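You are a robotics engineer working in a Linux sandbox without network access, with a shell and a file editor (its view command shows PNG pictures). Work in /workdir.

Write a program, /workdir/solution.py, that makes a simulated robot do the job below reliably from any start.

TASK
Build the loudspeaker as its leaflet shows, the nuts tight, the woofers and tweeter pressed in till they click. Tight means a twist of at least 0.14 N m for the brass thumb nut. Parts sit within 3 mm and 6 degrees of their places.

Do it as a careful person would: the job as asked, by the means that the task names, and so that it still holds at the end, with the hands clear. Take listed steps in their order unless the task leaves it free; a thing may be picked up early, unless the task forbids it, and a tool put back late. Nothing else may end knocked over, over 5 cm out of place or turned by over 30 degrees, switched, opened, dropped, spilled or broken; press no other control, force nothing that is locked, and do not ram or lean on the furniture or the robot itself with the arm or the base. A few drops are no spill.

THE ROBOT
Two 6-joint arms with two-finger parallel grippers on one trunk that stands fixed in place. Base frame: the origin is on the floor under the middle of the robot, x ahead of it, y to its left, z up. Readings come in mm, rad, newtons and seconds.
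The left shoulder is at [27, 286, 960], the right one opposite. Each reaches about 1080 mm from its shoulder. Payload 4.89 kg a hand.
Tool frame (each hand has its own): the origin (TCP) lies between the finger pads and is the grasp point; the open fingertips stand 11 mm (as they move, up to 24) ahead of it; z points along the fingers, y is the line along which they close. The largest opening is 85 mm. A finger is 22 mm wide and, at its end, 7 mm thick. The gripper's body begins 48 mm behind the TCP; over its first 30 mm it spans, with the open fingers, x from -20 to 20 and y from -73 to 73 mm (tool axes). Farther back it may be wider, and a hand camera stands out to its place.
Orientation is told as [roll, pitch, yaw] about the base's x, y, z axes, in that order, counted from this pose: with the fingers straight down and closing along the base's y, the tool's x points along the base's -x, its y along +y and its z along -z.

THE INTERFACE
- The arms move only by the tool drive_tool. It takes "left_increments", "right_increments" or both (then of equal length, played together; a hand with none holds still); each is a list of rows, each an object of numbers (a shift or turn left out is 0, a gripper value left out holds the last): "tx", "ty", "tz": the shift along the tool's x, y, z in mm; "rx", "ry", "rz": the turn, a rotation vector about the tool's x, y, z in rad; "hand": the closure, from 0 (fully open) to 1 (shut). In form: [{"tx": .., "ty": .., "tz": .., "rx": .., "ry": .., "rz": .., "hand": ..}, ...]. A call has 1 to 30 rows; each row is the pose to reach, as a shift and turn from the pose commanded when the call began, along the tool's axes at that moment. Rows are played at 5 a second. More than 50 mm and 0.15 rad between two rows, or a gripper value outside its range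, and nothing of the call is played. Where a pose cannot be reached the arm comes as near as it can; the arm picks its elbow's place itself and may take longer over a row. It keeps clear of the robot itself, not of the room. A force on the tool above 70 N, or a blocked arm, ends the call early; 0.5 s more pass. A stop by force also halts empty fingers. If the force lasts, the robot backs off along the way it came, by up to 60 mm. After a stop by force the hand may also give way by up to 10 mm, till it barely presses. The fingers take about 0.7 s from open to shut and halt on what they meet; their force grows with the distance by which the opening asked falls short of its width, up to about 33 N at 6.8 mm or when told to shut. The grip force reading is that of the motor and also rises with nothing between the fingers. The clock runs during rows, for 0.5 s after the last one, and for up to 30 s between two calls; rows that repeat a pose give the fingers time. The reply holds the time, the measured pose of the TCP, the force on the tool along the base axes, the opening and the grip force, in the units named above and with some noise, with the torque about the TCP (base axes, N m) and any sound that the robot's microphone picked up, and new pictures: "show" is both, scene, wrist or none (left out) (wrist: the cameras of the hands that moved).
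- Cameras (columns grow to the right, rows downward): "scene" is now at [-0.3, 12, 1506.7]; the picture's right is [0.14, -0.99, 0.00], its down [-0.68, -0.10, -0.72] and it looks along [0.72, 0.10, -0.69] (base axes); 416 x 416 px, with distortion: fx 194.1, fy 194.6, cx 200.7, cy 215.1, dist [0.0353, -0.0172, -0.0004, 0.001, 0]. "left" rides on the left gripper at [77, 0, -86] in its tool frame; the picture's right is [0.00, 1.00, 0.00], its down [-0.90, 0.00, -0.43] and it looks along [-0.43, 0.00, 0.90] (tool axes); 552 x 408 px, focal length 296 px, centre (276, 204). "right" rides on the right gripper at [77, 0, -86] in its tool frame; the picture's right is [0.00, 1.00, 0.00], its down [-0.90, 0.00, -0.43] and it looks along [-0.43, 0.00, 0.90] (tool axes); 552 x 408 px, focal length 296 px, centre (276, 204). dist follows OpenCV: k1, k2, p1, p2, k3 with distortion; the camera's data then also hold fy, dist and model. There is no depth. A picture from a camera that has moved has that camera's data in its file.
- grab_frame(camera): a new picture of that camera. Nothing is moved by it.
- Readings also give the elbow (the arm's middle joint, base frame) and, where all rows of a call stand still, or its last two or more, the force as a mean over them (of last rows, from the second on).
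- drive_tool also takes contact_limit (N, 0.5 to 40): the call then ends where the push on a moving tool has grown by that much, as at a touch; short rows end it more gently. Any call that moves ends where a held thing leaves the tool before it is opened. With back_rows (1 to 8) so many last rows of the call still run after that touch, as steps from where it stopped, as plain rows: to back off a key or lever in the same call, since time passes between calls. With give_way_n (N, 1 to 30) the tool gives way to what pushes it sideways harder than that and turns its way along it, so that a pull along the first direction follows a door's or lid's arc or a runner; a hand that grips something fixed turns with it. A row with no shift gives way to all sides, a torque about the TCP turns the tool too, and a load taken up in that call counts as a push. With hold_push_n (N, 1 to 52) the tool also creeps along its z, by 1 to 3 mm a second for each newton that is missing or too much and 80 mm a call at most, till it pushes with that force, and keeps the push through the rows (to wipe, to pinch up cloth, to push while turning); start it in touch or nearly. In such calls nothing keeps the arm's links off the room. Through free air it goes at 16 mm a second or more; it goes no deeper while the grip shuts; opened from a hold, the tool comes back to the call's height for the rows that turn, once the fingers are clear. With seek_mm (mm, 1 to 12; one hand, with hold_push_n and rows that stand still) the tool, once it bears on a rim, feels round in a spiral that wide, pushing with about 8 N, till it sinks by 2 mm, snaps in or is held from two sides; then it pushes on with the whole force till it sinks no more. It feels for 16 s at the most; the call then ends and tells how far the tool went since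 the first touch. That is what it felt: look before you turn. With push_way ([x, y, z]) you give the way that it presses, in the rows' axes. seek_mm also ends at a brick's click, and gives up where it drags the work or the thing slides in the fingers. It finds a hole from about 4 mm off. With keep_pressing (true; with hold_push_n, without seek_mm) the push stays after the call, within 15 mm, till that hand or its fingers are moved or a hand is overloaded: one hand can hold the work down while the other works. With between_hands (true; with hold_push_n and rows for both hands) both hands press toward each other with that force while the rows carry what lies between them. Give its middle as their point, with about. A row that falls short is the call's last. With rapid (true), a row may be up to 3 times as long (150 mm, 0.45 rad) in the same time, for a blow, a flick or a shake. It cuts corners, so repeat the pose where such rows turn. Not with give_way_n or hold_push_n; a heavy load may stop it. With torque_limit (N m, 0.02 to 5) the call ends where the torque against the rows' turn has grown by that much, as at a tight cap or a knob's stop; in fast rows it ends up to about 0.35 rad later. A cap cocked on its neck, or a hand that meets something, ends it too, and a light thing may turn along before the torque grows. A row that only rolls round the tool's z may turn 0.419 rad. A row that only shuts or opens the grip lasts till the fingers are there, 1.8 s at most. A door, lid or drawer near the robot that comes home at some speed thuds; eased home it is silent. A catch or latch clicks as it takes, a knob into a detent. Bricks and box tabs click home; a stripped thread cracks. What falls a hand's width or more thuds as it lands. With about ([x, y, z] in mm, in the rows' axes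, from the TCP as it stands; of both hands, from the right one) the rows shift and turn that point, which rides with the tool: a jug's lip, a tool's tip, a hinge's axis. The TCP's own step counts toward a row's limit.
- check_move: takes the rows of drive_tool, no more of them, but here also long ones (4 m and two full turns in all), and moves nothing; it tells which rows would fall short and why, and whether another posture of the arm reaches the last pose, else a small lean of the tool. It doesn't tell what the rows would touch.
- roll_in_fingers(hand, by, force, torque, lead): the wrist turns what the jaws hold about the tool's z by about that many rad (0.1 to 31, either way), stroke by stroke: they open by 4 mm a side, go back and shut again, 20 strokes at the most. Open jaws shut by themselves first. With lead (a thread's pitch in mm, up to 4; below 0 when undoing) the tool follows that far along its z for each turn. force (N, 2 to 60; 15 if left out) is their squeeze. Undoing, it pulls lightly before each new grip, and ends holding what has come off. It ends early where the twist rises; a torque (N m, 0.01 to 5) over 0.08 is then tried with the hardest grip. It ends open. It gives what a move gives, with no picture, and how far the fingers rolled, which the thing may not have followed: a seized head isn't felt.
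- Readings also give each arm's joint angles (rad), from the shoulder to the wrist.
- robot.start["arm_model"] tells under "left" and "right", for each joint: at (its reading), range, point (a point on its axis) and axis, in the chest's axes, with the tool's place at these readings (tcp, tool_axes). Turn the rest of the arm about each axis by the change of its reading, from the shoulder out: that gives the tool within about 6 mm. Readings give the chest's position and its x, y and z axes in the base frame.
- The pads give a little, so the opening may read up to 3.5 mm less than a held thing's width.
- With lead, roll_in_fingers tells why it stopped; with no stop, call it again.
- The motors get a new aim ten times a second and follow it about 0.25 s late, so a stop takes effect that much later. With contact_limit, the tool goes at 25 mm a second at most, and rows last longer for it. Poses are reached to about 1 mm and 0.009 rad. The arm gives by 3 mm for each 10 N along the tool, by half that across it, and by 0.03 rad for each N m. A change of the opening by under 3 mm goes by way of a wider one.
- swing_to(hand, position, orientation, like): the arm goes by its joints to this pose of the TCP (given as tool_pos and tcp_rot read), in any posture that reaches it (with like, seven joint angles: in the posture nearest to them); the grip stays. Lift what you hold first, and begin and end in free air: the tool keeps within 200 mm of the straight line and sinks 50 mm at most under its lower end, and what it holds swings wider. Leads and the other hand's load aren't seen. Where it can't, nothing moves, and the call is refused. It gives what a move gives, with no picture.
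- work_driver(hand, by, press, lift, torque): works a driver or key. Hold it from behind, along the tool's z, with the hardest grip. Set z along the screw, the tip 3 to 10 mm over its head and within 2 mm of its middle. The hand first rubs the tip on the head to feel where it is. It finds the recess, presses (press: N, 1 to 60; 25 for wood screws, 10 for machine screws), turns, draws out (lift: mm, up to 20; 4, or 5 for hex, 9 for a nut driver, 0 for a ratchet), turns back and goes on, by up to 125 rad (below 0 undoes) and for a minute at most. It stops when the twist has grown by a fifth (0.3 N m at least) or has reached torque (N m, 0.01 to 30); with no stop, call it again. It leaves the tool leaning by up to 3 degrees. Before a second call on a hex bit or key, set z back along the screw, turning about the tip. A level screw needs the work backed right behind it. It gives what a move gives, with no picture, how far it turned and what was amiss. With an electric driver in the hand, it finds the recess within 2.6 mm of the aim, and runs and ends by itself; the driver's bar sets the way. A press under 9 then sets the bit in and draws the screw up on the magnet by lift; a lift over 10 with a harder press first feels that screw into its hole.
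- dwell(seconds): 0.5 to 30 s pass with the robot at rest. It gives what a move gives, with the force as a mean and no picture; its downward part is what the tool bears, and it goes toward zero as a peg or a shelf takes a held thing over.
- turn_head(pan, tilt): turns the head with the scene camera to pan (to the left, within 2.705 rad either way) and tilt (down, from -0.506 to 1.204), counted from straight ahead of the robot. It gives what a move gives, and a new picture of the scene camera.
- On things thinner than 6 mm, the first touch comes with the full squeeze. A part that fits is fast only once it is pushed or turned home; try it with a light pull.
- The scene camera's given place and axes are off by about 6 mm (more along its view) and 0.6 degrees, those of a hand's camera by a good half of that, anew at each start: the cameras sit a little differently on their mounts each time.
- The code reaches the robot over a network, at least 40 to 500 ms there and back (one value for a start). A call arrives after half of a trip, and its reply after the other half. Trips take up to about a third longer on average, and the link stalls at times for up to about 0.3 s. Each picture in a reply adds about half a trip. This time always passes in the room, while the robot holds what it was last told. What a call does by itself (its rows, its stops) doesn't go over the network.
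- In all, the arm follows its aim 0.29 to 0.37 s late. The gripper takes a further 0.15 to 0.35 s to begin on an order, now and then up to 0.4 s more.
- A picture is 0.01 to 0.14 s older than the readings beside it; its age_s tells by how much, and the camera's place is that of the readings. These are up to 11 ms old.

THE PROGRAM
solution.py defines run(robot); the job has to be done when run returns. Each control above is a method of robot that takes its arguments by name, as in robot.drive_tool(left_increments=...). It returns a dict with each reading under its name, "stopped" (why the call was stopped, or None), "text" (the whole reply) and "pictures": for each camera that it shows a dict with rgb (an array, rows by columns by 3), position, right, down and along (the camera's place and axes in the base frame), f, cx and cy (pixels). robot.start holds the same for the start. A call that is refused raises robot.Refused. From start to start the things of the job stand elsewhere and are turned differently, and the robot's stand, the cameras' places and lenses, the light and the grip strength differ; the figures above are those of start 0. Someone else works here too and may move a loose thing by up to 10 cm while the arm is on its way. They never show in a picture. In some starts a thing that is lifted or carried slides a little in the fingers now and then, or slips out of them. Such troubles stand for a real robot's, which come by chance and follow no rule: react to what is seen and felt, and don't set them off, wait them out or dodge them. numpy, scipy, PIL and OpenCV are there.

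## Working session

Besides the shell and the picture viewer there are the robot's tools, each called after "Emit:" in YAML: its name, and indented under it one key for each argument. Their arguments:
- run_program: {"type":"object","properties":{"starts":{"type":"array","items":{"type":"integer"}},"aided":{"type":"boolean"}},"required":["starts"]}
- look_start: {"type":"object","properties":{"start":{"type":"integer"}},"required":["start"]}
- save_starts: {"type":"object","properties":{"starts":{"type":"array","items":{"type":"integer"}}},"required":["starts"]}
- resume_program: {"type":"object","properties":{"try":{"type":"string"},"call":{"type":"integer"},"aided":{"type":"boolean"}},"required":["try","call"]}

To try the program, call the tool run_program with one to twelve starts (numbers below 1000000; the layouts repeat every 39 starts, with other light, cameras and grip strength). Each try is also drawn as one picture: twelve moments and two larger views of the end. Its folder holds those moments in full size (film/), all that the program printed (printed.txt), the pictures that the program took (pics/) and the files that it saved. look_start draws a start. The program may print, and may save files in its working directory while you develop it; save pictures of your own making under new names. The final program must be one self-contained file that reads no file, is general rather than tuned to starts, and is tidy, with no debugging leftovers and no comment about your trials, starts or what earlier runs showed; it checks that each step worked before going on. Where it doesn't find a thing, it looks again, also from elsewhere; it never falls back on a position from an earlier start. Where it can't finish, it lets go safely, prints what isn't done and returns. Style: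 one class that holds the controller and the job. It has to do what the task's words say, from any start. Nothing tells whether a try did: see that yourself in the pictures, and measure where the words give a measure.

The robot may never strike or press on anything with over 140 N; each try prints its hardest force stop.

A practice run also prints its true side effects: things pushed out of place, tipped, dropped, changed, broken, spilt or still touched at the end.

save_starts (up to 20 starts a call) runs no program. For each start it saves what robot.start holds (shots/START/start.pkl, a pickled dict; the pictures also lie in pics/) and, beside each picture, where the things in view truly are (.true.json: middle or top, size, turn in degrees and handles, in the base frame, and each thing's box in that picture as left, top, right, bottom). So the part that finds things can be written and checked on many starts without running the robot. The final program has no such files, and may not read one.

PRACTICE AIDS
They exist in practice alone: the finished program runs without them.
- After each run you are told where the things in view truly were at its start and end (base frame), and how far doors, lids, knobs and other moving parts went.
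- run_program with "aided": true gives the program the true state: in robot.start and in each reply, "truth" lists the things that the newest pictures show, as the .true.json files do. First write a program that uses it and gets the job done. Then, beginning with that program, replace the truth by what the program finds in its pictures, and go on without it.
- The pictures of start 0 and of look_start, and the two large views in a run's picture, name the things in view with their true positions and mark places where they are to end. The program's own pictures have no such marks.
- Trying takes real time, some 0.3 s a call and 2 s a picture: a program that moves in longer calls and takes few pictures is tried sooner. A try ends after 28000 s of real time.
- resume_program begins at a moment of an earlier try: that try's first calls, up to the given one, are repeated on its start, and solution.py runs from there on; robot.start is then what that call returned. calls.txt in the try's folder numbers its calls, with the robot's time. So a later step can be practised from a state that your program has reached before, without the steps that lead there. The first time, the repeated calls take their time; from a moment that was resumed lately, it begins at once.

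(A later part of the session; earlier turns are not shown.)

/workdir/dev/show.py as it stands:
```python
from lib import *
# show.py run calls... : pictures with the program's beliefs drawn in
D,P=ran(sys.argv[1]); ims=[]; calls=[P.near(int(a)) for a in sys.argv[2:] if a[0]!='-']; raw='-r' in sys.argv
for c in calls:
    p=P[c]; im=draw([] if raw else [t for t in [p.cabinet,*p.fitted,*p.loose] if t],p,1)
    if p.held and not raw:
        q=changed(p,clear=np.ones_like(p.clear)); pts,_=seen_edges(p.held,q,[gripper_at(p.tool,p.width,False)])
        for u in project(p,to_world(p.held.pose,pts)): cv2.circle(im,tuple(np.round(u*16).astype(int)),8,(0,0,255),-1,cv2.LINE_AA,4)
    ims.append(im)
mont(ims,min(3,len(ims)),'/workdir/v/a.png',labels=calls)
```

```bash
cd /workdir; cat src/c_parts.py src/f_planning.py
```

```text
# ---------------------------------------------------------------- the parts

def kind_of(name, solids, **facts):
    """A kind of thing. Its frame lies in the middle of its underside.

    count: how many there are
    colour, patches: its colour, and the patches of it (length, width, height) by which it is found from above
    rests: the heights over the table at which it may stand
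    lying, leaning: the tilts at which it can lie by itself, apart from upright, and those tried against a support
    least: the share of its edges that a picture has to show
    reversible: whether it is the same either way up
    stand: what it rests on at first, and what stays behind
    grips: the ways to hold it, the usual one first
    seats: its places in the cabinet's frame
    entry: from how far above its seat it passes close by something
    catch: the lowest height over its seat at which it catches if it is a little off, if that is not its entry
    proud: how far above its seat it rests until it is turned or pressed home
    lean: how far it is tipped on its inner edge when let go, so that the hand clears the wall
    top: the opening at which the fingertips press on it, and the height at which they meet it
    clicks: whether it is held by a catch
    """
    kind = SimpleNamespace(name=name, solids=solids, count=1, spacing=2.0, round=False, rests=(0, 8), lying=(),
                           leaning=(), least=LEAST_MATCH, reversible=False, stand=None, catch=facts.get("entry"), proud=0.0, lean=0.0, clicks=False)
    vars(kind).update(facts)
    kind.points = np.vstack([edge[0] for solid in solids for edge in solid_edges(solid, 1e4 * UP, 5.0)])
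    kind.middle, kind.half = (kind.points.min(0) + kind.points.max(0)) / 2, np.ptp(kind.points, axis=0) / 2
    kind.radius = np.linalg.norm(kind.points - kind.middle, axis=1).max()
    return kind


def grips_at(centre, width, depth, yaws, fitting=True, pitches=PITCHES, stance=np.eye(3)):
    """Grips round a centre, with the fingertips so deep past it, pitched about the line on which they close.

    A grip's hold is the tool's pose in the part's frame. A fitting grip suits the part's seat.
    stance is how the part is turned when it is set down; centre and yaws are given for that.
    """
    grips = []
    for pitch, yaw in itertools.product(pitches, yaws):
        rot = spin(yaw) @ turn([0.0, pitch, 0.0]) @ FINGERS_DOWN
        hold = stance.T @ (centre + (depth - tip_length(width)) * rot[:, 2]), stance.T @ rot
        grips.append(SimpleNamespace(hold=hold, width=width, depth=depth, pitch=pitch, stance=stance,
                                     fitting=fitting and not pitch))
    return grips


ALONG_X, ALONG_Y = (math.pi / 2, -math.pi / 2), (0.0, math.pi)
ALL_ROUND = np.arange(24) * math.pi / 12
FLOOR = 12.0
STUDS = [(112.5, 42.5), (-112.5, -42.5), (112.5, -42.5), (-112.5, 42.5)]
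BOX = [block((-125, 125), (-55, 55), (0, 74), [block((-113.2, 113.2), (-43.2, 43.2), (FLOOR, 200))])]
BAFFLE_HOLES = [drum(44.7, (-200, 200), (72 * side, 0)) for side in SIDES] + [drum(32.7, (-200, 200))]

TABLE_TOP = kind_of(
    "table", [block((0, 0), (-611, 611), (0, 0))] + [block((0, 500), (611 * side,) * 2, (0, 0)) for side in SIDES],
    spacing=8.0)
CABINET = kind_of(
    "cabinet", BOX + [drum(3.6, (74, 96), at) for at in STUDS] + [drum(9.4, (12, 16), (0, 28 * side)) for side in SIDES],
    spacing=4.0, colour="brown", patches=[(250, 110, 60)], rests=(0,),
    grips=[grip for side in SIDES for x, y in ((0, 49), (65, 49), (-65, 49), (119, 0))
           for grip in grips_at((x * side, y * side, 66), 12, 12, ALONG_Y if y else ALONG_X, pitches=[0])])
CLOSED_CABINET = kind_of(
    "cabinet", BOX + [block((-125, 125), (-55, 55), (74, 82.8), BAFFLE_HOLES)] + [drum(3.6, (83, 96), at) for at in STUDS],
    spacing=4.0, colour="pale", patches=[(250, 110, 83)], rests=(0,))
BOARD = kind_of(
    "board", [block((-155, 155), (-135, 135), (0, 8))],
    count=2, spacing=5.0, colour="wood", patches=[(310, 270, 8)], rests=(0,))
CROSSOVER = kind_of(
    "crossover board",
    [block((-22, 22), (-36.1, 36.1), (0, 1.2), [drum(4.6, (-9, 9), (0, 28 * side)) for side in SIDES]),
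     drum(29.5, (1.2, 23.7))] + [drum(8.5, (1.2, 15), (15 * side, 22 * side)) for side in SIDES],
    colour="green", patches=[(44, 72, 6), (30, 60, 22)], lying=(1.9, 3.14), leaning=(0.5,), least=0.55,
    grips=grips_at((0, 0, 17), 29.5, 6, ALONG_X) + grips_at((0, 0, 17), 29.5, 6, ALL_ROUND, False)
    + grips_at((0, 0, 1), 44, 10, ALONG_X, False) + grips_at((0, 0, 1), 72, 10, ALONG_Y, False),
    seats=[(0, 0, 16)], entry=58, catch=6, top=(6, 23.7))
PAD = kind_of(
    "damping pad", [block((-25.7, 25.7), (-28.7, 28.7), (1.5, 17.4)), block((-22, 22), (-25, 25), (0, 20), drawn=False)],
    count=2, colour="pale", patches=[(52, 58, 22), (20, 56, 40)], lying=(1.57,), leaning=(0.45,), reversible=True,
    grips=grips_at((0, 0, 14), 52, 4, ALONG_X) + grips_at((0, 0, 14), 58, 4, ALONG_Y, False),
    seats=[(74.7 * side, 0, FLOOR) for side in SIDES], entry=62, lean=0.3, top=(6, 20))
BRACE = kind_of(
    "brace", [block((-2.9, 2.9), (-42.1, 42.1), (0.3, 59.6), [drum(34.3, (-50, 50), (0, 30), axes=(1, 2, 0))])],
    count=2, spacing=1.5, colour="brown", patches=[(14, 84, 50), (60, 84, 10), (14, 60, 70)], rests=(8, 0),
    lying=(1.57,), leaning=(1.2, 0.8, 0.4), least=0.6, reversible=True,
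    stand=kind_of("holder", [block((3.5 * side, 12 * side), (-26, 26), (0, 10)) for side in SIDES]),
    grips=grips_at((0, 0, 51), 6, 17, ALONG_X) + [  # lying flat, it is pinched by its edges and stood on end first
        grip for face, end, yaw in itertools.product(SIDES, SIDES, ALONG_Y)
        for grip in grips_at((5.9 * face, -30 * end, -7.8), 60, 0, [yaw], False, [0.785 * face * math.cos(yaw)],
                             turn([end * math.pi / 2, 0, 0]))],
    seats=[(36 * side, 0, FLOOR) for side in SIDES], entry=62, top=(0, 60))
BAFFLE = kind_of(
    "baffle", [block((-125, 125), (-55, 55), (0, 8.8), BAFFLE_HOLES + [drum(5.7, (-50, 50), at) for at in STUDS])],
    spacing=4.0, colour="pale", patches=[(250, 110, 27)], rests=(20, 0, 8), leaning=(0.2,), least=0.6,
    stand=kind_of("rails", [block((30 * side, 42 * side), (-66, 66), (-12, 0)) for side in SIDES]),
    grips=[grip for side in SIDES for grip in grips_at((32.3 * side, 0, 4.4), 39.5, 7.4, ALONG_X)],
    seats=[(0, 0, 74)], entry=22, top=(58, 9))
NUT = kind_of(
    "thumb nut", [drum(20.8, (3.8, 12.7), hollows=[drum(5, (-9, 20))]), drum(14, (0, 3.8))],
    count=4, spacing=1.2, round=True, colour="brass", patches=[(21, 21, 14)], lying=(0.85, 1.57, 3.14),
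    grips=grips_at((0, 0, 8.3), 22, 3.3, ALL_ROUND), seats=[(*at, 83) for at in STUDS], entry=13, proud=6.0,
    top=(10, 13.7))
TWEETER = kind_of(
    "tweeter",
    [drum(41.6, (18, 25.4), hollows=[drum(33, (0, 50), drawn=False)]), drum(28, (0, 17)), ring(32.6, 26.6), ring(17, 22.4)],
    round=True, colour="black", patches=[(40, 40, 24)], lying=(1.15, 3.14), least=0.5,
    grips=grips_at((0, 0, 22), 42, 3.2, ALL_ROUND) + grips_at((0, 0, 6), 28, 3.2, ALL_ROUND, False, PITCHES[17:]),
    seats=[(0, 0, 66.8)], entry=17, proud=1.0, top=(30, 26.6), clicks=True)
WOOFER = kind_of(
    "woofer",
    [drum(55.8, (28, 35.4), hollows=[drum(47, (0, 50), drawn=False)]), drum(40, (0, 27)),
     ring(46.8, 36.4), ring(37.3, 33.9), ring(13.4, 28.9)],
    count=2, round=True, colour="driver", patches=[(54, 54, 32)], lying=(1.26, 3.14), least=0.5,
    grips=grips_at((0, 0, 32), 56, 3.2, ALL_ROUND) + grips_at((0, 0, 13), 40, 4, ALL_ROUND, False, PITCHES[17:]),
    seats=[(72 * side, 0, 57) for side in SIDES], entry=27, proud=1.0, top=(44, 36.4), clicks=True)
LEAFLET_ORDER = (CROSSOVER, PAD, BRACE, BAFFLE, NUT, TWEETER, WOOFER)
SEARCH_ORDER = (BAFFLE, CROSSOVER, BRACE, WOOFER, TWEETER, PAD, NUT)

OPEN_FINGERS = kind_of("fingers", [face for side in SIDES for face in (
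    block((11, 11), (44.1 * side, 49.2 * side), (-26.7, 7.9)),
    block((-10.6, 11), (42.5 * side, 42.5 * side), (-26.7, 10.7)))], spacing=1.0)


@functools.lru_cache(None)
def gripper_kind(width, whole):
    return kind_of("gripper", finger_solids(width) + (hand_solids() if whole else []))


def thing_at(kind, pose):
    return SimpleNamespace(kind=kind, pose=pose, seen=0, match=0.0, score=0.0)


def gripper_at(pose, width, whole=True):
    return thing_at(gripper_kind(round(width), whole), pose)


def middle_of(thing):
    return to_world(thing.pose, thing.kind.middle)


def points_of(thing):
    return to_world(thing.pose, thing.kind.points)


def lowest(thing):
    return points_of(thing)[:, 2].min()


def without(things, thing):
    return [other for other in things if other is not thing]


def of_kind(things, kind):
    return [thing for thing in things if thing.kind is kind]


def outside(things, places):
    """How far places lie outside the outline that spans some things, seen from above."""
    sides = ConvexHull(np.vstack([points_of(thing)[:, :2] for thing in things])).equations
    return functools.reduce(np.maximum, (places[..., :2] @ side[:2] + side[2] for side in sides))


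def ways_up(thing):
    """The poses that a thing may be taken to have."""
    flip = turn([0.0, math.pi, 0.0])
    return [thing.pose, compose(thing.pose, (thing.kind.middle - flip @ thing.kind.middle, flip))][:1 + thing.kind.reversible]


def resting(kind, place, level, rot):
    """The pose of a part that lies on a level, with its middle over a place."""
    offset = rot @ kind.middle
    sunk = (kind.points @ rot[2]).min() - kind.points[:, 2].min()
    return np.array([place[0] - offset[0], place[1] - offset[1], level - sunk]), rot


# ---------------------------------------------------------------- planning

def gap(a, b):
    """The least distance between two things, counted up to 15 mm."""
    least = 15.0
    for one, other in ((a, b), (b, a)):
        points = to_local(one.pose, points_of(other))
        points = points[np.all(np.abs(points - one.kind.middle) < one.kind.half + least, axis=1)]
        if len(points):
            least = min(least, *(solid_distance(solid, points).min() for solid in one.kind.solids))
    return least


def room_for(poses, width, things):
    """How near the gripper comes to any of the things on its way through some poses."""
    return min((gap(gripper_at(pose, width), thing) for pose in poses for thing in things), default=15.0)


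def above_ground(thing, boards):
    return min([lowest(thing) - TABLE] + [gap(thing, board) for board in boards])


def backed_off(pose, distance):
    return shifted(pose, -distance * pose[1][:, 2])


def way_out(pose):
    """The poses through which the hand leaves a grip: back along its axis, then up."""
    return [pose, backed_off(pose, HOVER / 2)] + [shifted(backed_off(pose, HOVER), rise * UP) for rise in (0, 25, 50)]


def cheapest(options, extra_cost):
    """The (cost, option) pair whose cost and extra cost add up to least. An infinite extra cost rules one out."""
    best_cost, best = math.inf, None
    for cost, option in sorted(options, key=lambda pair: pair[0]):
        if cost >= best_cost:
            break
        cost += extra_cost(option)
        if cost < best_cost:
            best_cost, best = cost, option
    return best


def crowding(room, least):
    """The cost of having little room."""
    return math.inf if room < least else max(0.0, 8.0 - room) / 4


def strain(hand, pose):
    """The cost of a tool pose for an arm. A small roll keeps the camera on the robot's side."""
    arm = arm_state(hand, pose)
    return 0.1 * arm.roll ** 2 + max(0.0, 25.0 - arm.spare) / 50 if reachable(hand, pose) else math.inf


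def seated(kind, cabinet, seat):
    return thing_at(kind, compose(cabinet.pose, flat_pose(*seat)))


def seat_tools(hand, kind, hold, cabinet, seat):
    """The tool poses, each with its cost, in which a hand can bring a part to a seat."""
    edge = np.array([-np.sign(seat[0]) * kind.half[0], 0.0, 0.0])
    tipped = turn([0.0, -np.sign(seat[0]) * kind.lean, 0.0])
    pose = compose(seated(kind, cabinet, seat).pose, (edge - tipped @ edge, tipped))
    tools = [compose(pose, compose(flat_pose(0, 0, 0, yaw), hold)) for yaw in (ALL_ROUND if kind.round else ALONG_Y)]
    return [(strain(hand, tool), tool) for tool in tools
            if reachable(hand, tool) and reachable(hand, shifted(tool, (kind.entry + 10) * UP))]


def anyhow(_hand, _hold):
    return True


def plan_grasp(hands, thing, obstacles, boards, serves):
    """The best way to take a part, or None. serves tells whether a hand with a hold could seat it at once."""
    options = []
    for hand, pose, grip in itertools.product(hands, ways_up(thing), thing.kind.grips):
        tool = compose(pose, grip.hold)
        tilt = tilt_of(tool[1] @ FINGERS_DOWN)
        if tilt > STEEPEST or not reachable(hand, tool) or not reachable(hand, backed_off(tool, HOVER)):
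            continue
        direct = grip.fitting and tilt < 0.35 and serves(hand, grip.hold)
        cost = strain(hand, tool) + 2 * abs(tool[1][2, 1]) + (0 if direct else 4 + 2 * math.hypot(tilt, grip.pitch))
        options += [(cost + rise / 3 + (14 - play) / 12,
                     SimpleNamespace(hand=hand, pose=pose, tool=shifted(tool, rise * UP), width=grip.width,
                                     opening=grip.width + play, stance=grip.stance, direct=direct))
                    for rise in (0.0, 1.5, 3.0, 4.5) for play in (14, 8)]

    def extra_cost(grasp):
        if min(above_ground(gripper_at(grasp.tool, width), boards) for width in (grasp.width, grasp.opening)) < 0.8:
            return math.inf
        if room_for([grasp.tool], grasp.opening, [thing]) < 1.0:
            return math.inf
        return crowding(room_for(way_out(grasp.tool), grasp.opening, obstacles), 1.0)

    return cheapest(options, extra_cost)


def standing_rot(load):
    """How a held part is turned when it is as near to its stance as the wrist easily brings it."""
    tilt = yaw_and_tilt(load.stance @ load.hold[1] @ FINGERS_DOWN)[1]
    return turn((EASY_LEAN / norm(tilt) - 1) * tilt) @ load.stance if norm(tilt) > STEEPEST else load.stance


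def depth_on(table, places):
    """How far places lie behind the table's front edge."""
    return (places[..., :2] - table.pose[0][:2]) @ table.pose[1][:2, 0]


def free_spots(kind, table, boards, obstacles):
    """Level places (x, y, z) with room for a part, and how much room each has."""
    places = plan_grid(middle_of(table), 600)[::4, ::4].reshape(-1, 2)
    radius = norm(kind.half[:1 if kind.round else 2])
    off_boards = np.array([outside([board], places) for board in boards])
    room = np.min([outside([thing], places) for thing in obstacles], axis=0) - radius
    free = ((outside([table], places) < -radius - 20) & (depth_on(table, places) < WORK_DEPTH - radius)
            & np.all(np.abs(off_boards) > radius + 6, axis=0) & (room > 18))
    levels = np.where(off_boards.min(0) < 0, TABLE + 2 * BOARD.half[2], TABLE)
    return np.column_stack([places, levels])[free], room[free]


def slid(pose, shift, swing, share=1.0):
    return pose[0] + share * np.append(shift, 0.0), spin(share * swing) @ pose[1]


def footprint_gaps(places, rot, points):
    """For each place of the cabinet, how far each point lies from its footprint."""
    off = np.abs((points[None, :, :2] - places[:, None]) @ rot[:2, :2]) - CABINET.half[:2]
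    return np.linalg.norm(np.maximum(off, 0.0), axis=-1)


def seats_in_reach(hands, cabinet):
    return all(any(seat_tools(hand, kind, kind.grips[0].hold, cabinet, seat) for hand in hands)
               for kind in LEAFLET_ORDER for seat in kind.seats)


def reach_cost(hands, places, rot, parts):
    """For each place of the cabinet, about how many parts would have to change hands on their way to it."""
    cost = np.zeros(len(places))
    for kind in LEAFLET_ORDER:
        for seat in kind.seats:
            sites = np.column_stack([places, np.zeros(len(places))]) + rot @ seat
            reached = np.array([within_reach(hand, sites) for hand in hands])
            cost += 50 * ~reached.any(0)
            for part in of_kind(parts, kind):
                centre = middle_of(part)
                taken = [hand is nearer_hand(hands, centre) or bool(within_reach(hand, centre, -25)) for hand in hands]
                cost += (20 if kind.stand else 1) / kind.count * ~reached[taken].any(0)
    return cost


def plan_slide(hands, cabinet, table, boards, parts):
    """Where the cabinet had best stand, how a hand slides it there, and which parts are in the way."""
    start, rot = cabinet.pose[0][:2], cabinet.pose[1]
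    shifts = plan_grid((0, 0), 240)[::5, ::5].reshape(-1, 2)
    edges = np.vstack([points_of(board)[::3] for board in boards])
    edges = edges[np.linalg.norm(edges[:, :2] - start, axis=1) < 400]
    margin = min(8.0, footprint_gaps(start[None], rot, edges).min() - 0.5)
    middles = np.array([middle_of(part) for part in parts])
    berths = np.array([part.kind.radius + (12 if part.kind.round else 22) for part in parts])
    fixed = np.array([part.kind.stand is not None for part in parts])
    deepest = max(WORK_DEPTH, depth_on(table, points_of(cabinet)).max())
    options = [(reach_cost(hands, start[None], rot, parts)[0], None)]
    for swing in np.arange(-10, 11) * 0.15:
        corners = CABINET.half[:2] * list(itertools.product(SIDES, SIDES)) @ (spin(swing) @ rot)[:2, :2].T
        depths = depth_on(table, start + shifts[:, None] + corners)
        ways = shifts[(depths.min(1) > 2) & (depths.max(1) < deepest)]
        blocking = np.zeros((len(ways), len(parts)), bool)
        for share in np.linspace(1.0, 0.125, 8):
            places, turned = start + share * ways, spin(share * swing) @ rot
            blocking |= (footprint_gaps(places, turned, middles) < berths) & ~fixed
            clear = footprint_gaps(places, turned, edges).min(1, initial=99) > max(margin * share, 0.1)
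            ways, blocking = ways[clear], blocking[clear]
        costs = (reach_cost(hands, start + ways, spin(swing) @ rot, parts) + blocking.sum(1)
                 + 1.2 + np.linalg.norm(ways, axis=1) / 300 + abs(swing) / 2)
        options += [(cost, SimpleNamespace(shift=way, swing=swing, blocking=list(itertools.compress(parts, mask))))
                    for cost, way, mask in zip(costs, ways, blocking)]

    def extra_cost(slide):
        if slide is None:
            return 0.0
        count = math.ceil(max(norm(slide.shift) / 10, abs(slide.swing) / 0.05, 1))
        slide.poses = [slid(cabinet.pose, slide.shift, slide.swing, k / count) for k in range(count + 1)]
        holds = [(max(strain(hand, compose(pose, grip.hold)) for pose in slide.poses) + norm(grip.hold[0][:2]) / 100,
                  (hand, grip.hold)) for hand in hands for grip in CABINET.grips]
        cost, (slide.hand, slide.hold) = min(holds, key=lambda pair: pair[0])
        return 0.0 if cost < math.inf else cost

    return cheapest(options, extra_cost)
```

View /workdir/v/a.png

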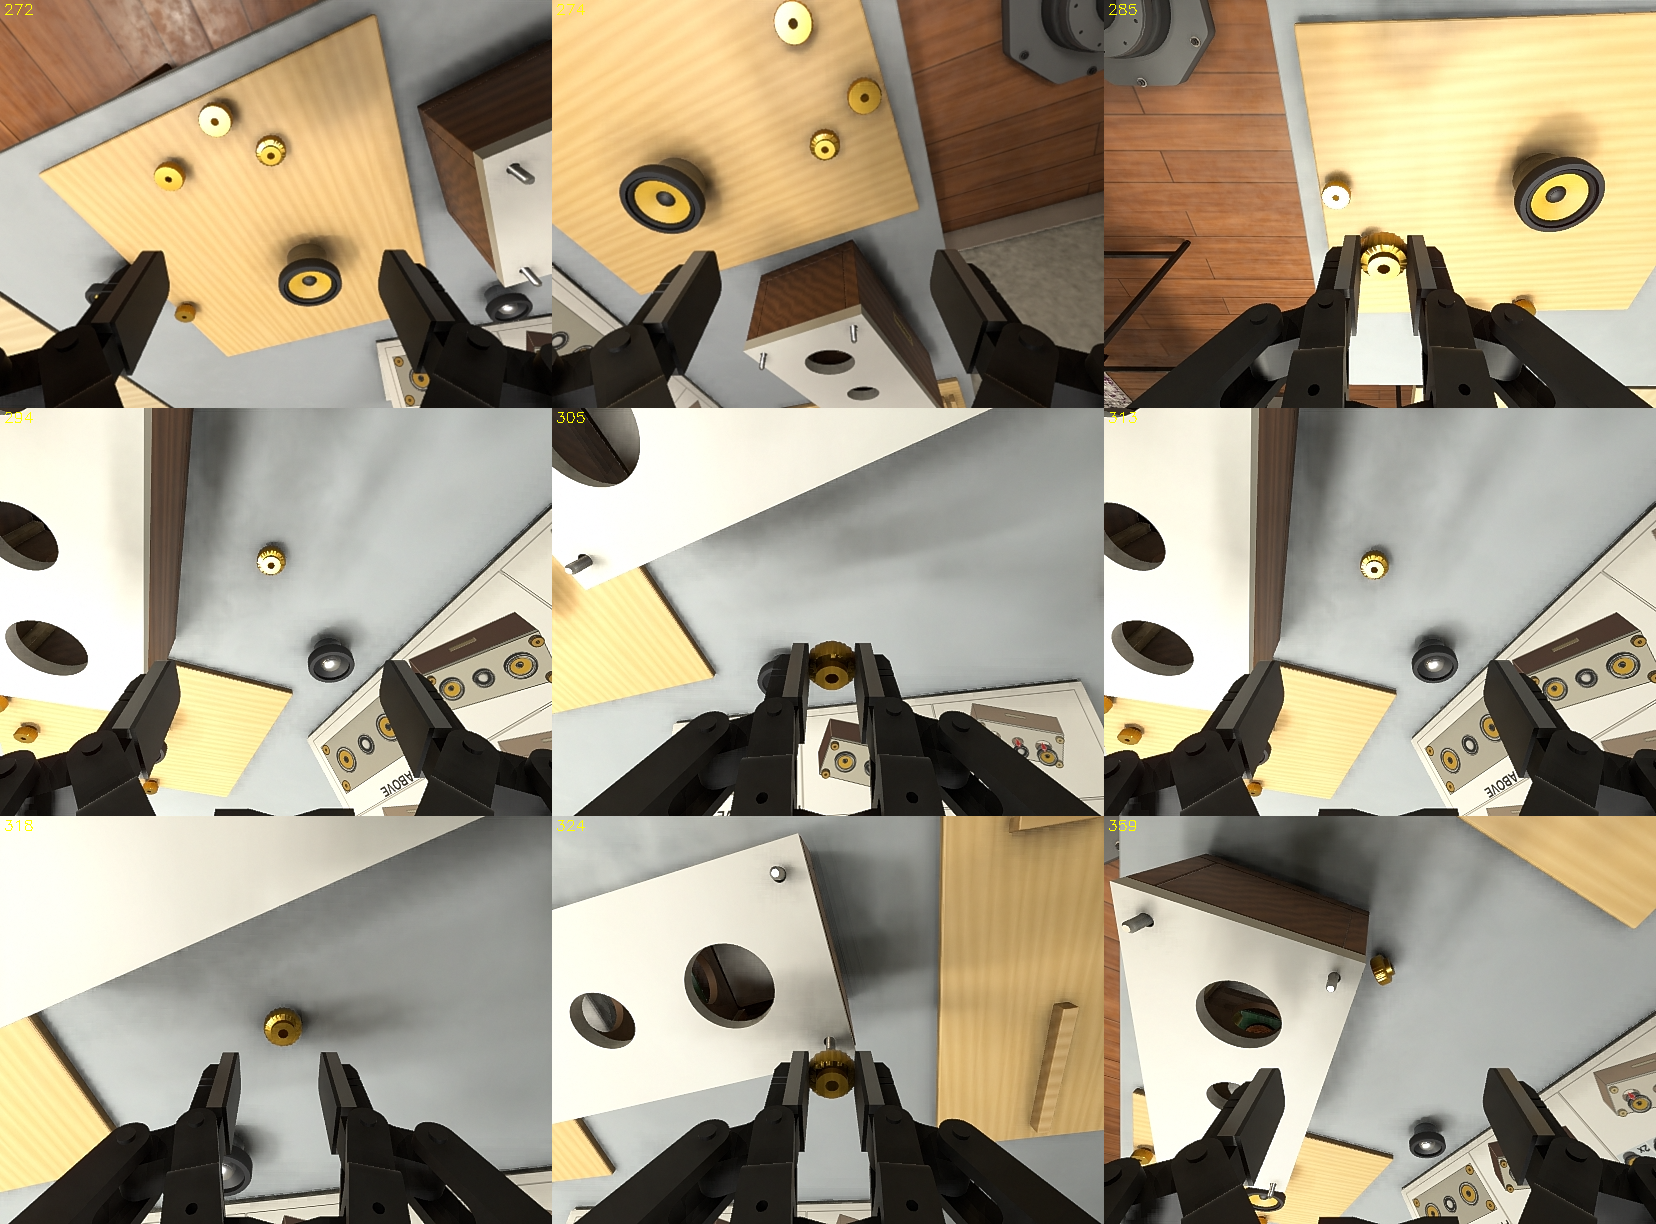

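```bash
cd /workdir; for f in runs/0{0,1}*/log.txt runs/02[0-3]*/log.txt runs/031*/log.txt; do n=$(grep -c 'slipped' $f); if [ $n -gt 0 ]; then echo "== $f"; awk '/slipped/ && !s {s=1; sub(/^ +/,""); print} s && /inspect ->/ {s=0; sub(/^ +/,""); print "      " $0}' $f | cut -c1-110; fi; done; ls runs | wc -l; ls runs | cut -c1-3 | uniq -c | tr '\n' ' '
```

```text
== runs/017_start60/log.txt
#85 !! insert: the damping pad slipped out of the fingers
      #95 inspect -> dampi[714.9 189.  753.8] y126.7 T6.2 m0.74 ERR[-0.1  0.  -1.2] y-0.3 T8 (1.0s)
== runs/023_start80/log.txt
#465 !! pick: the woofer slipped out of the fingers
      #476 inspect -> woofe[ 792.8 -165.3  765.2] y-0.0 T0.5 m0.78 ERR[-0.2 -0.3 -0.8] y0.0 T0 (0.4s)
#484 !! insert: the woofer slipped out of the fingers
      #494 inspect -> woofe[ 791.1 -166.7  766.2] y-0.0 T0.0 m0.76 ERR[-0.9  0.3  0.2] y0.0 T0 (0.4s)
== runs/023_start81/log.txt
#111 !! insert: the damping pad slipped out of the fingers
      #121 inspect -> dampi[432.6 666.8 758.1] y91.4 T0.2 m0.74 ERR[ 0.6 -0.2  0.1] y0.4 T0 (0.7s)
== runs/023_start84/log.txt
#51 !! set_down: the thumb nut slipped out of the fingers
      #67 inspect -> thumb[748.9   8.9 758.4] y-0.0 T0.0 m0.78 ERR[-0.1 -0.1  0.4] y0.0 T0 (1.5s)
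#414 !! insert: the thumb nut slipped out of the fingers
      #424 inspect -> thumb[ 965.3 -375.4  754.4] y-0.0 T0.0 m0.76 ERR[ 0.3 -0.4  0.4] y0.0 T0 (0.3s)
#432 !! insert: the thumb nut slipped out of the fingers
      #442 inspect -> thumb[ 961.3 -375.9  754.9] y-0.0 T2.2 m0.78 ERR[0.3 0.1 0.9] y0.0 T0 (0.3s)
== runs/031_start102/log.txt
#107 !! pick: the crossover board slipped out of the fingers
      #120 inspect -> cross[ 795.9 -108.8  759.8] y104.5 T0.0 m0.78 (0.5s)
#416 !! set_down: the thumb nut slipped out of the fingers
      #434 inspect -> thumb[1007.2  -57.7  753.6] y178.8 T94.0 m0.53 (5.7s)
== runs/031_start95/log.txt
#263 !! insert: the thumb nut slipped out of the fingers
      #274 inspect -> thumb[ 687.8 -144.   754. ] y-158.0 T178.2 m0.82 (0.9s)
== runs/031_start97/log.txt
#51 !! set_down: the tweeter slipped out of the fingers
      #67 inspect -> dampi[698.8 167.9 750.8] y30.8 T0.3 m0.76 (0.7s)
#135 !! insert: the crossover board slipped out of the fingers
      #146 inspect -> cross[752.4 114.5 763.4] y-64.4 T178.1 m0.74 (24.5s)
== runs/031_start99/log.txt
#291 !! pick: the thumb nut slipped out of the fingers
      #302 inspect -> thumb[ 751.2 -172.   754.4] y-0.0 T0.0 m0.73 (0.3s)
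65
      1 002       1 004       1 005       1 006       1 007       1 008       1 009       1 010       1 011       1 012       1 013      12 014       2 015       2 016       1 017       1 018       1 019       1 020       1 021       1 022      12 023       2 024       1 025       1 026       1 027       1 028       1 029       1 030      12 031 
```

```bash
cd /workdir; cat src/a_geometry.py src/e_finding.py
```

```text
"""Builds the loudspeaker of the leaflet: crossover, pads, braces, baffle, thumb nuts, drivers.

Lengths are in mm, angles in rad, forces in N. A pose is a pair (position, rotation matrix).
"""
import functools
import itertools
import math
import re
from types import SimpleNamespace

import cv2
import numpy as np
from scipy.spatial import ConvexHull
from scipy.spatial.transform import Rotation

SIDES = (-1, 1)
UP = np.array([0.0, 0.0, 1.0])
FINGERS_DOWN = np.diag([-1.0, 1.0, -1.0])
CAMERA_AT = np.array([76.8, 0.0, -85.8])
CAMERA_AXES = np.array([[0.0, 1.0, 0.0], [-0.9026, 0.0, -0.4305], [-0.4305, 0.0, 0.9026]]).T
SIGHT_LEAN = 0.27  # from the tool's z to the middle of what the camera sees past the fingers
ARM_SPAN = 817.0
ROLL_RANGE = 2.95
MOUNT_SLACK = np.array([4.0, 4.0, 4.0, 0.01, 0.01, 0.01])
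TABLE = 740.0
FARTHEST = 1160.0
CELL = 3.0
LEAST_MATCH = 0.4
EASY_REACH = 888.0
CLEAR_HEIGHT = TABLE + 110.0
HOVER = 40.0
STEEPEST = 0.95
EASY_LEAN = 0.85
PITCHES = sorted(np.arange(-20, 21) * 0.15, key=abs)
PAST = (np.array([-50.0, 0.0, -100.0]), np.eye(3))  # the tool's step to where its camera sees what was under it
OPEN = 85.0
WORK_DEPTH = 370.0  # from the table's front edge; the leaflet stands behind
NUDGES = [(0.33 * k ** 0.5 + 0.02 * k) * np.array([math.cos(2.4 * k), math.sin(2.4 * k), 0.7 * math.sin(1.7 * k)])
          for k in range(32)]  # a spiral of shifts, each with a turn given as the way of the part's far end
NUT_PITCH = 0.8
NUT_TORQUE = 0.2
AT_REST = (np.zeros(3), np.eye(3))


# ---------------------------------------------------------------- geometry

def norm(v):
    return float(np.linalg.norm(v))


def unit(v):
    return np.asarray(v, float) / max(norm(v), 1e-12)


def wrap(angle, period=2 * math.pi):
    return (angle + period / 2) % period - period / 2


def turn(vector):
    """Rotation matrix of a rotation vector."""
    return cv2.Rodrigues(np.asarray(vector, float))[0]


def turn_vector(rot):
    return Rotation.from_matrix(rot).as_rotvec()


def spin(yaw):
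    c, s = math.cos(yaw), math.sin(yaw)
    return np.array([[c, -s, 0.0], [s, c, 0.0], [0.0, 0.0, 1.0]])


def flat_pose(x, y, z, yaw=0.0):
    return np.array([x, y, z], float), spin(yaw)


def compose(a, b):
    return a[0] + a[1] @ b[0], a[1] @ b[1]


def inverse(a):
    return -a[1].T @ a[0], a[1].T


def shifted(pose, by):
    return pose[0] + by, pose[1]


def to_world(pose, points):
    return np.asarray(points, float) @ pose[1].T + pose[0]


def to_local(pose, points):
    return (np.asarray(points, float) - pose[0]) @ pose[1]


def tilt_of(rot):
    """Angle between a frame's z and the vertical."""
    return math.acos(min(1.0, max(-1.0, rot[2, 2])))


def yaw_and_tilt(rot):
    """Splits a rotation into a yaw, followed by a tilt given as a level rotation vector."""
    axis = np.array([-rot[1, 2], rot[0, 2], 0.0])
    tilt = (unit(axis) if norm(axis) > 1e-9 else np.array([1.0, 0.0, 0.0])) * tilt_of(rot)
    level = turn(-tilt) @ rot
    return math.atan2(level[1, 0], level[0, 0]), tilt


def yaw_of(rot):
    return yaw_and_tilt(rot)[0]


def upright(rot):
    """A tool's rotation with the same yaw, and the fingers straight down."""
    return spin(yaw_of(rot @ FINGERS_DOWN)) @ FINGERS_DOWN


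def row_of(step):
    """A row of drive_tool for a pose in the tool's frame."""
    return dict(zip(("tx", "ty", "tz", "rx", "ry", "rz"), map(float, [*step[0], *turn_vector(step[1])])))


# ---------------------------------------------------------------- arm and gripper

def hand_of(name, side, wall):
    """One arm with its camera. wall is a pose whose y points to the wall that its links must stay short of."""
    return SimpleNamespace(name=name, side=side, shoulder=np.array([60.0, 420.0 * side, 960.0]), wall=wall,
                           mount=np.zeros(6), grey=np.zeros(3))


def arm_state(hand, pose):
    """For a tool pose: the reach to spare, the room to the wall, the wrist's roll and the arm's azimuth."""
    x_axis, z_axis = pose[1][:, 0], pose[1][:, 2]
    wrist = pose[0] - 242.0 * z_axis - hand.shoulder
    radius = max(math.hypot(wrist[0], wrist[1]), 135.0)
    azimuth = math.atan2(wrist[1], wrist[0]) + hand.side * math.asin(134.0 / radius)
    across = np.array([-math.sin(azimuth), math.cos(azimuth), 0.0])
    ahead = unit([-z_axis[2] * across[1], z_axis[2] * across[0], z_axis[0] * across[1] - z_axis[1] * across[0]])
    forearm = wrist - 100.0 * ahead + hand.side * 134.0 * across
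    links = to_local(hand.wall, [hand.shoulder + forearm, pose[0] - 100.0 * z_axis + 20.0 * x_axis])[:, 1]
    return SimpleNamespace(spare=min(ARM_SPAN - norm(forearm), norm(forearm) - 220.0, radius - 250.0),
                           room=min(-links - (46.0, 70.0)), azimuth=azimuth,
                           roll=math.atan2(-pose[1][:, 1] @ ahead, -x_axis @ ahead))


def reachable(hand, pose, spare=6.0):
    arm = arm_state(hand, pose)
    return arm.spare > spare and arm.room > 0 and abs(arm.roll) < ROLL_RANGE


def pulled_in(hand, pose):
    """The pose, shifted toward the shoulder as far as the arm needs."""
    inward = unit((hand.shoulder - pose[0]) * [1, 1, 0])
    for _ in range(60):
        if arm_state(hand, pose).spare > 6:
            break
        pose = shifted(pose, 3 * inward)
    return pose


def within_reach(hand, points, spare=0.0):
    """Whether a hand comes down straight on these places."""
    return np.linalg.norm((points - hand.shoulder)[..., :2], axis=-1) < EASY_REACH - spare


def nearer_hand(hands, point):
    return min(hands, key=lambda hand: norm((point - hand.shoulder)[:2]))


def heading_to(hand, point):
    way = point - hand.shoulder
    return math.atan2(way[1], way[0])


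def tip_length(width):
    """How far the fingertips stand ahead of the TCP at an opening."""
    return float(np.interp(width, [0, 21, 42.5, 53, 64.4, 75, 85], [23.9, 24.0, 22.0, 20.2, 17.7, 14.6, 10.7]))


def viewing_pose(target, distance, heading, lean):
    """Tool pose whose camera looks at target, along heading, leaning by lean from straight down."""
    rot = spin(heading) @ turn([0.0, SIGHT_LEAN - lean, 0.0]) @ FINGERS_DOWN
    along = spin(heading) @ np.array([math.sin(lean), 0.0, -math.cos(lean)])
    return np.asarray(target, float) - distance * along - rot @ CAMERA_AT, rot


def route(hand, start, goal, step):
    """Poses from start to goal on a straight line, rolling the way that the wrist allows."""
    yaw0, tilt0 = yaw_and_tilt(start[1] @ FINGERS_DOWN)
    yaw1, tilt1 = yaw_and_tilt(goal[1] @ FINGERS_DOWN)
    before, after = arm_state(hand, start), arm_state(hand, goal)
    swing = after.roll + after.azimuth - before.roll - before.azimuth
    swing += wrap(yaw1 - yaw0 - swing)
    count = max(1, math.ceil(norm(goal[0] - start[0]) / step), math.ceil(math.hypot(swing, norm(tilt1 - tilt0)) / 0.125))
    return [(start[0] + k * (goal[0] - start[0]),
             turn(tilt0 + k * (tilt1 - tilt0)) @ spin(yaw0 + k * swing) @ FINGERS_DOWN)
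            for k in np.arange(1, count + 1) / count]


# ---------------------------------------------------------------- finding things by colour

def tones_of(smooth):
    """Redness, yellowness and brightness, as logarithms."""
    red, green, blue = np.moveaxis(np.log(smooth + 6.0), -1, 0)
    return np.stack([red - green, green - blue, green], -1)


def table_grey(pictures):
    """The tones of the commonest grey in a camera's pictures."""
    tones = np.vstack([tones_of(picture.smooth[:240:4, ::4]).reshape(-1, 3) for picture in pictures])
    tones, grey = tones[tones[:, 2] > 4.1], np.array([0.04, 0.07, 0.0])
    for radius in (0.2, 0.12, 0.07, 0.05, 0.04):
        distances = np.linalg.norm(tones[:, :2] - grey[:2], axis=1)
        grey = np.median(tones[distances <= max(radius, distances.min())], axis=0)
    return grey


def likeness(picture, colour):
    """How much each pixel looks like a colour, from 0 to 1."""
    def ramp(values, low, high):
        return np.clip((values - low) / (high - low), 0.0, 1.0)

    red, yellow, light = np.moveaxis(tones_of(picture.smooth) - picture.hand.grey, -1, 0)
    tint = np.hypot(red, yellow)
    brass = ramp(yellow - red, 0.22, 0.6) * ramp(red, -0.17, -0.09)
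    black = ramp(light, -0.4, -0.75) * ramp(tint, 0.3, 0.15)
    rules = dict(
        brass=lambda: brass, black=lambda: black, driver=lambda: np.maximum(brass, black),
        green=lambda: ramp(red, -0.08, -0.18),
        brown=lambda: ramp(red - 0.6 * yellow, 0.03, 0.09),
        pale=lambda: ramp(tint, 0.22, 0.15) * ramp(light, -0.4, -0.15) * ramp(red + yellow + 0.1 * light, 0.03, 0.07),
        wood=lambda: ramp(yellow, 0.15, 0.25) * ramp(red - 0.6 * yellow, 0.05, 0.02) * ramp(light, -0.9, -0.6))
    return rules[colour]().astype(np.float32)


def plan_grid(centre, half):
    steps = np.arange(-half, half + 1, CELL)
    return np.stack(np.meshgrid(centre[0] + steps, centre[1] + steps), -1)


def region_round(centre, half, bound=None, margin=0.0):
    """A square grid, and which of its cells are searched: those within a margin of the outline of bound."""
    grid = plan_grid(centre, half)
    searched = np.linalg.norm(grid, axis=-1) < FARTHEST
    return grid, searched & (outside([bound], grid) < margin) if bound else searched


def plan_view(pictures, colour, grid, height, known):
    """For each cell of a level grid: its likeness to a colour, and whether it is seen past the known things."""
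    points = np.dstack([grid, np.full(grid.shape[:2], height)])
    total, count = np.zeros((2, *grid.shape[:2]), np.float32)
    for picture in pictures:
        clear, eye = picture.clear.copy(), camera_of(picture)[0]
        for thing in known:
            blank_out(clear, picture, points_of(thing))
        pixels = np.clip(project(picture, points), -9, 9999)
        shown = sample(clear, pixels) * in_frame(picture, pixels, 1)
        shown *= np.linalg.norm(grid - eye[:2], axis=-1) < 1.5 * (eye[2] - height)
        total += shown * sample(likeness(picture, colour), pixels)
        count += shown
    return total / np.maximum(count, 1.0), np.minimum(count, 1.0)


def candidates(kind, patch, pictures, region, known, base):
    """Yields places and yaws at which the colour of a kind stands out as a patch, the clearest first."""
    grid, searched = region
    half = np.array(patch[:2]) / 2
    alike, seen = plan_view(pictures, kind.colour, grid, base + patch[2], known)
    local = plan_grid((0, 0), CELL * math.ceil((norm(half) + 16) / CELL))
    best, best_yaw = np.full(alike.shape, -1.0), np.zeros(alike.shape)
    for yaw in [0.0] if kind.round else np.arange(0, math.pi, min(0.2, 9 / norm(half))):
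        off = np.abs(local @ spin(yaw)[:2, :2])
        beyond = np.linalg.norm(off, axis=-1) - half[0] if kind.round else (off - half).max(-1)
        inner, band = (mask.astype(np.float32) / mask.sum() for mask in (beyond < 0, (beyond > 4) & (beyond < 16)))
        score = cv2.filter2D(alike + 0.3 * (1 - seen), -1, inner) - cv2.filter2D(alike + 0.6 * (1 - seen), -1, band)
        best_yaw[score > best] = yaw
        best = np.maximum(best, score)
    best[~searched | (cv2.filter2D(alike, -1, inner) < 0.1)] = -1.0
    while best.max() > 0.08:
        cell = np.unravel_index(best.argmax(), best.shape)
        yield grid[cell], best_yaw[cell]
        best[np.linalg.norm(grid - grid[cell], axis=-1) < 0.9 * half.max() + 6] = -1.0


def level_slack(shift, swing):
    """How far a thing that stands level may shift and turn."""
    return np.array([shift, shift, 0.01, 1e-4, 1e-4, swing])


def swing_of(kind, shift):
    """The turn about its own z that goes with a shift."""
    return 1e-4 if kind.round else shift / kind.radius


def refit(thing, pictures, others, shift=1.5):
    """Fits a thing anew near its pose. One that stands level stays so."""
    swing = swing_of(thing.kind, shift)
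    slack = level_slack(shift, swing) if is_level(thing) else np.array([shift, shift, shift, 0.06, 0.06, swing])
    return fit(thing, pictures, slack, others, thing.pose[1])


def is_level(thing):
    return tilt_of(thing.pose[1]) < 0.01


def plausible(thing, others):
    """Whether a thing could lie so: clear of all others, and leaning on one of them unless it lies by itself."""
    gaps = [gap(thing, other) for other in others]
    tilts = [tilt_of(pose[1]) for pose in ways_up(thing)]
    steady = any(abs(tilt - rest) < 0.2 for tilt in tilts for rest in (0.0, *thing.kind.lying))
    propped = any(space < 4 and points_of(other)[:, 2].max() > lowest(thing) + 3 for space, other in zip(gaps, others))
    return min(gaps, default=0.0) > -2.5 and (steady or propped)


def settle(kind, place, yaw, pictures, others, base):
    """The thing of a kind that best explains the pictures near a place, however it lies there."""
    pictures = [picture for picture in pictures
                if in_frame(picture, project(picture, np.array([*place, base + kind.middle[2]])), -kind.radius)]
    pictures.sort(key=lambda picture: norm(picture.tool[0] - [*place, base]))
    others = [other for other in others if norm(other.pose[0][:2] - place) < other.kind.radius + kind.radius + 70]
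    shift = 3.0 + kind.radius / 25
    swing = swing_of(kind, shift)
    yaws = (yaw, yaw + math.pi / 2) if kind is PAD else (yaw,)

    def tried(level, rot, slack, count=None):
        return fit(thing_at(kind, resting(kind, place, base + level, rot)), pictures[:count], slack, others, rot)

    def best_of(things):
        sound = [thing for thing in things if thing.match and base - 4 < lowest(thing) < base + max(kind.rests) + 6]
        sound.sort(key=lambda thing: -thing.score)
        return next((thing for thing in sound if kind.rests == (0,) or plausible(thing, others)), thing_at(kind, None))

    upright = best_of([tried(level, spin(yaw), level_slack(shift, swing)) for level in kind.rests for yaw in yaws])
    if kind.rests == (0,):
        return upright
    lean = min(0.13, 8 / kind.radius)
    tilted = [tried(np.median(kind.rests), spin(yaw), np.array([shift, shift, 4, lean, lean, swing])) for yaw in yaws]
    if upright.match < 0.7:
        tilts = kind.lying + kind.leaning
        if kind.round:
            rots = [spin(heading) @ turn([0, tilt, 0]) for tilt in tilts for heading in ALL_ROUND[::3 if tilt < 3 else 24]]
        else:
            rots = [spin(yaw + k * math.pi / 2) @ turn(side * tilt * axis) for tilt in tilts for k in (0, 1)
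                    for axis in np.eye(3)[:2] for side in SIDES]
        lying = best_of([tried(4, rot, np.array([shift, shift, shift, 0.2, 0.2, swing]), 2) for rot in rots])
        tilted += [refit(lying, pictures, others)] if lying.match else []
    tilted = best_of(tilted)
    if tilted.match:
        tilted = best_of([tilted, refit(tilted, pictures, others)])
    return tilted if tilted.match and tilted.score > 1.08 * upright.score else upright


def find(kind, pictures, region, known, wanted, fixtures=(), base=TABLE):
    """Up to so many things of a kind that the pictures show in a region, apart from the known ones."""
    found = []
    for place, yaw in (candidate for patch in kind.patches for candidate in itertools.islice(
            candidates(kind, patch, pictures, region, known, base), wanted and wanted + 3)):
        if all(norm(place - middle_of(thing)[:2]) > kind.radius for thing in found if thing.match > 0.55):
            thing = settle(kind, place, yaw, pictures, [*known, *fixtures], base)
            if thing.match > kind.least:
                found.append(thing)
        if sum(thing.match > 0.68 for thing in found) >= wanted:
            break
    return distinct(found)[:wanted]


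def distinct(things):
    """The things, best seen first, but for those that lie where a better one does."""
    things = sorted(things, key=lambda thing: -thing.match)
    return [thing for index, thing in enumerate(things)
            if all(norm(middle_of(thing) - middle_of(other)) > thing.kind.radius for other in things[:index])]


def on_table(picture, table):
    """The picture without what it shows past the table's edges."""
    beyond = np.ones_like(picture.clear)
    blank_out(beyond, picture, points_of(table))
    return changed(picture, clear=picture.clear * (1 - cv2.dilate(beyond, np.ones((11, 11)))))


def find_table(boards, pictures, others):
    """The table top, whose front edge runs along before the two boards; None if it is not seen there."""
    right, left = sorted((board.pose[0] for board in boards), key=lambda centre: math.atan2(centre[1], centre[0]))
    rot = spin(math.atan2(right[0] - left[0], left[1] - right[1]))
    guesses = [thing_at(TABLE_TOP, ((left + right) / 2 + rot @ (-205, aside, 0), rot)) for aside in (-35, 0, 35)]
    table = max((fit(guess, pictures, [12, 14, 0.01, 1e-4, 1e-4, 0.03], others, rot, (8, 5, 3, 2)) for guess in guesses),
                key=lambda table: table.score)
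    return table if table.match > LEAST_MATCH else None
```

```bash
cd /workdir/dev; export OMP_NUM_THREADS=1; timeout 300 python show.py 031_start97 139 143 145
```

```text
(no output)
```

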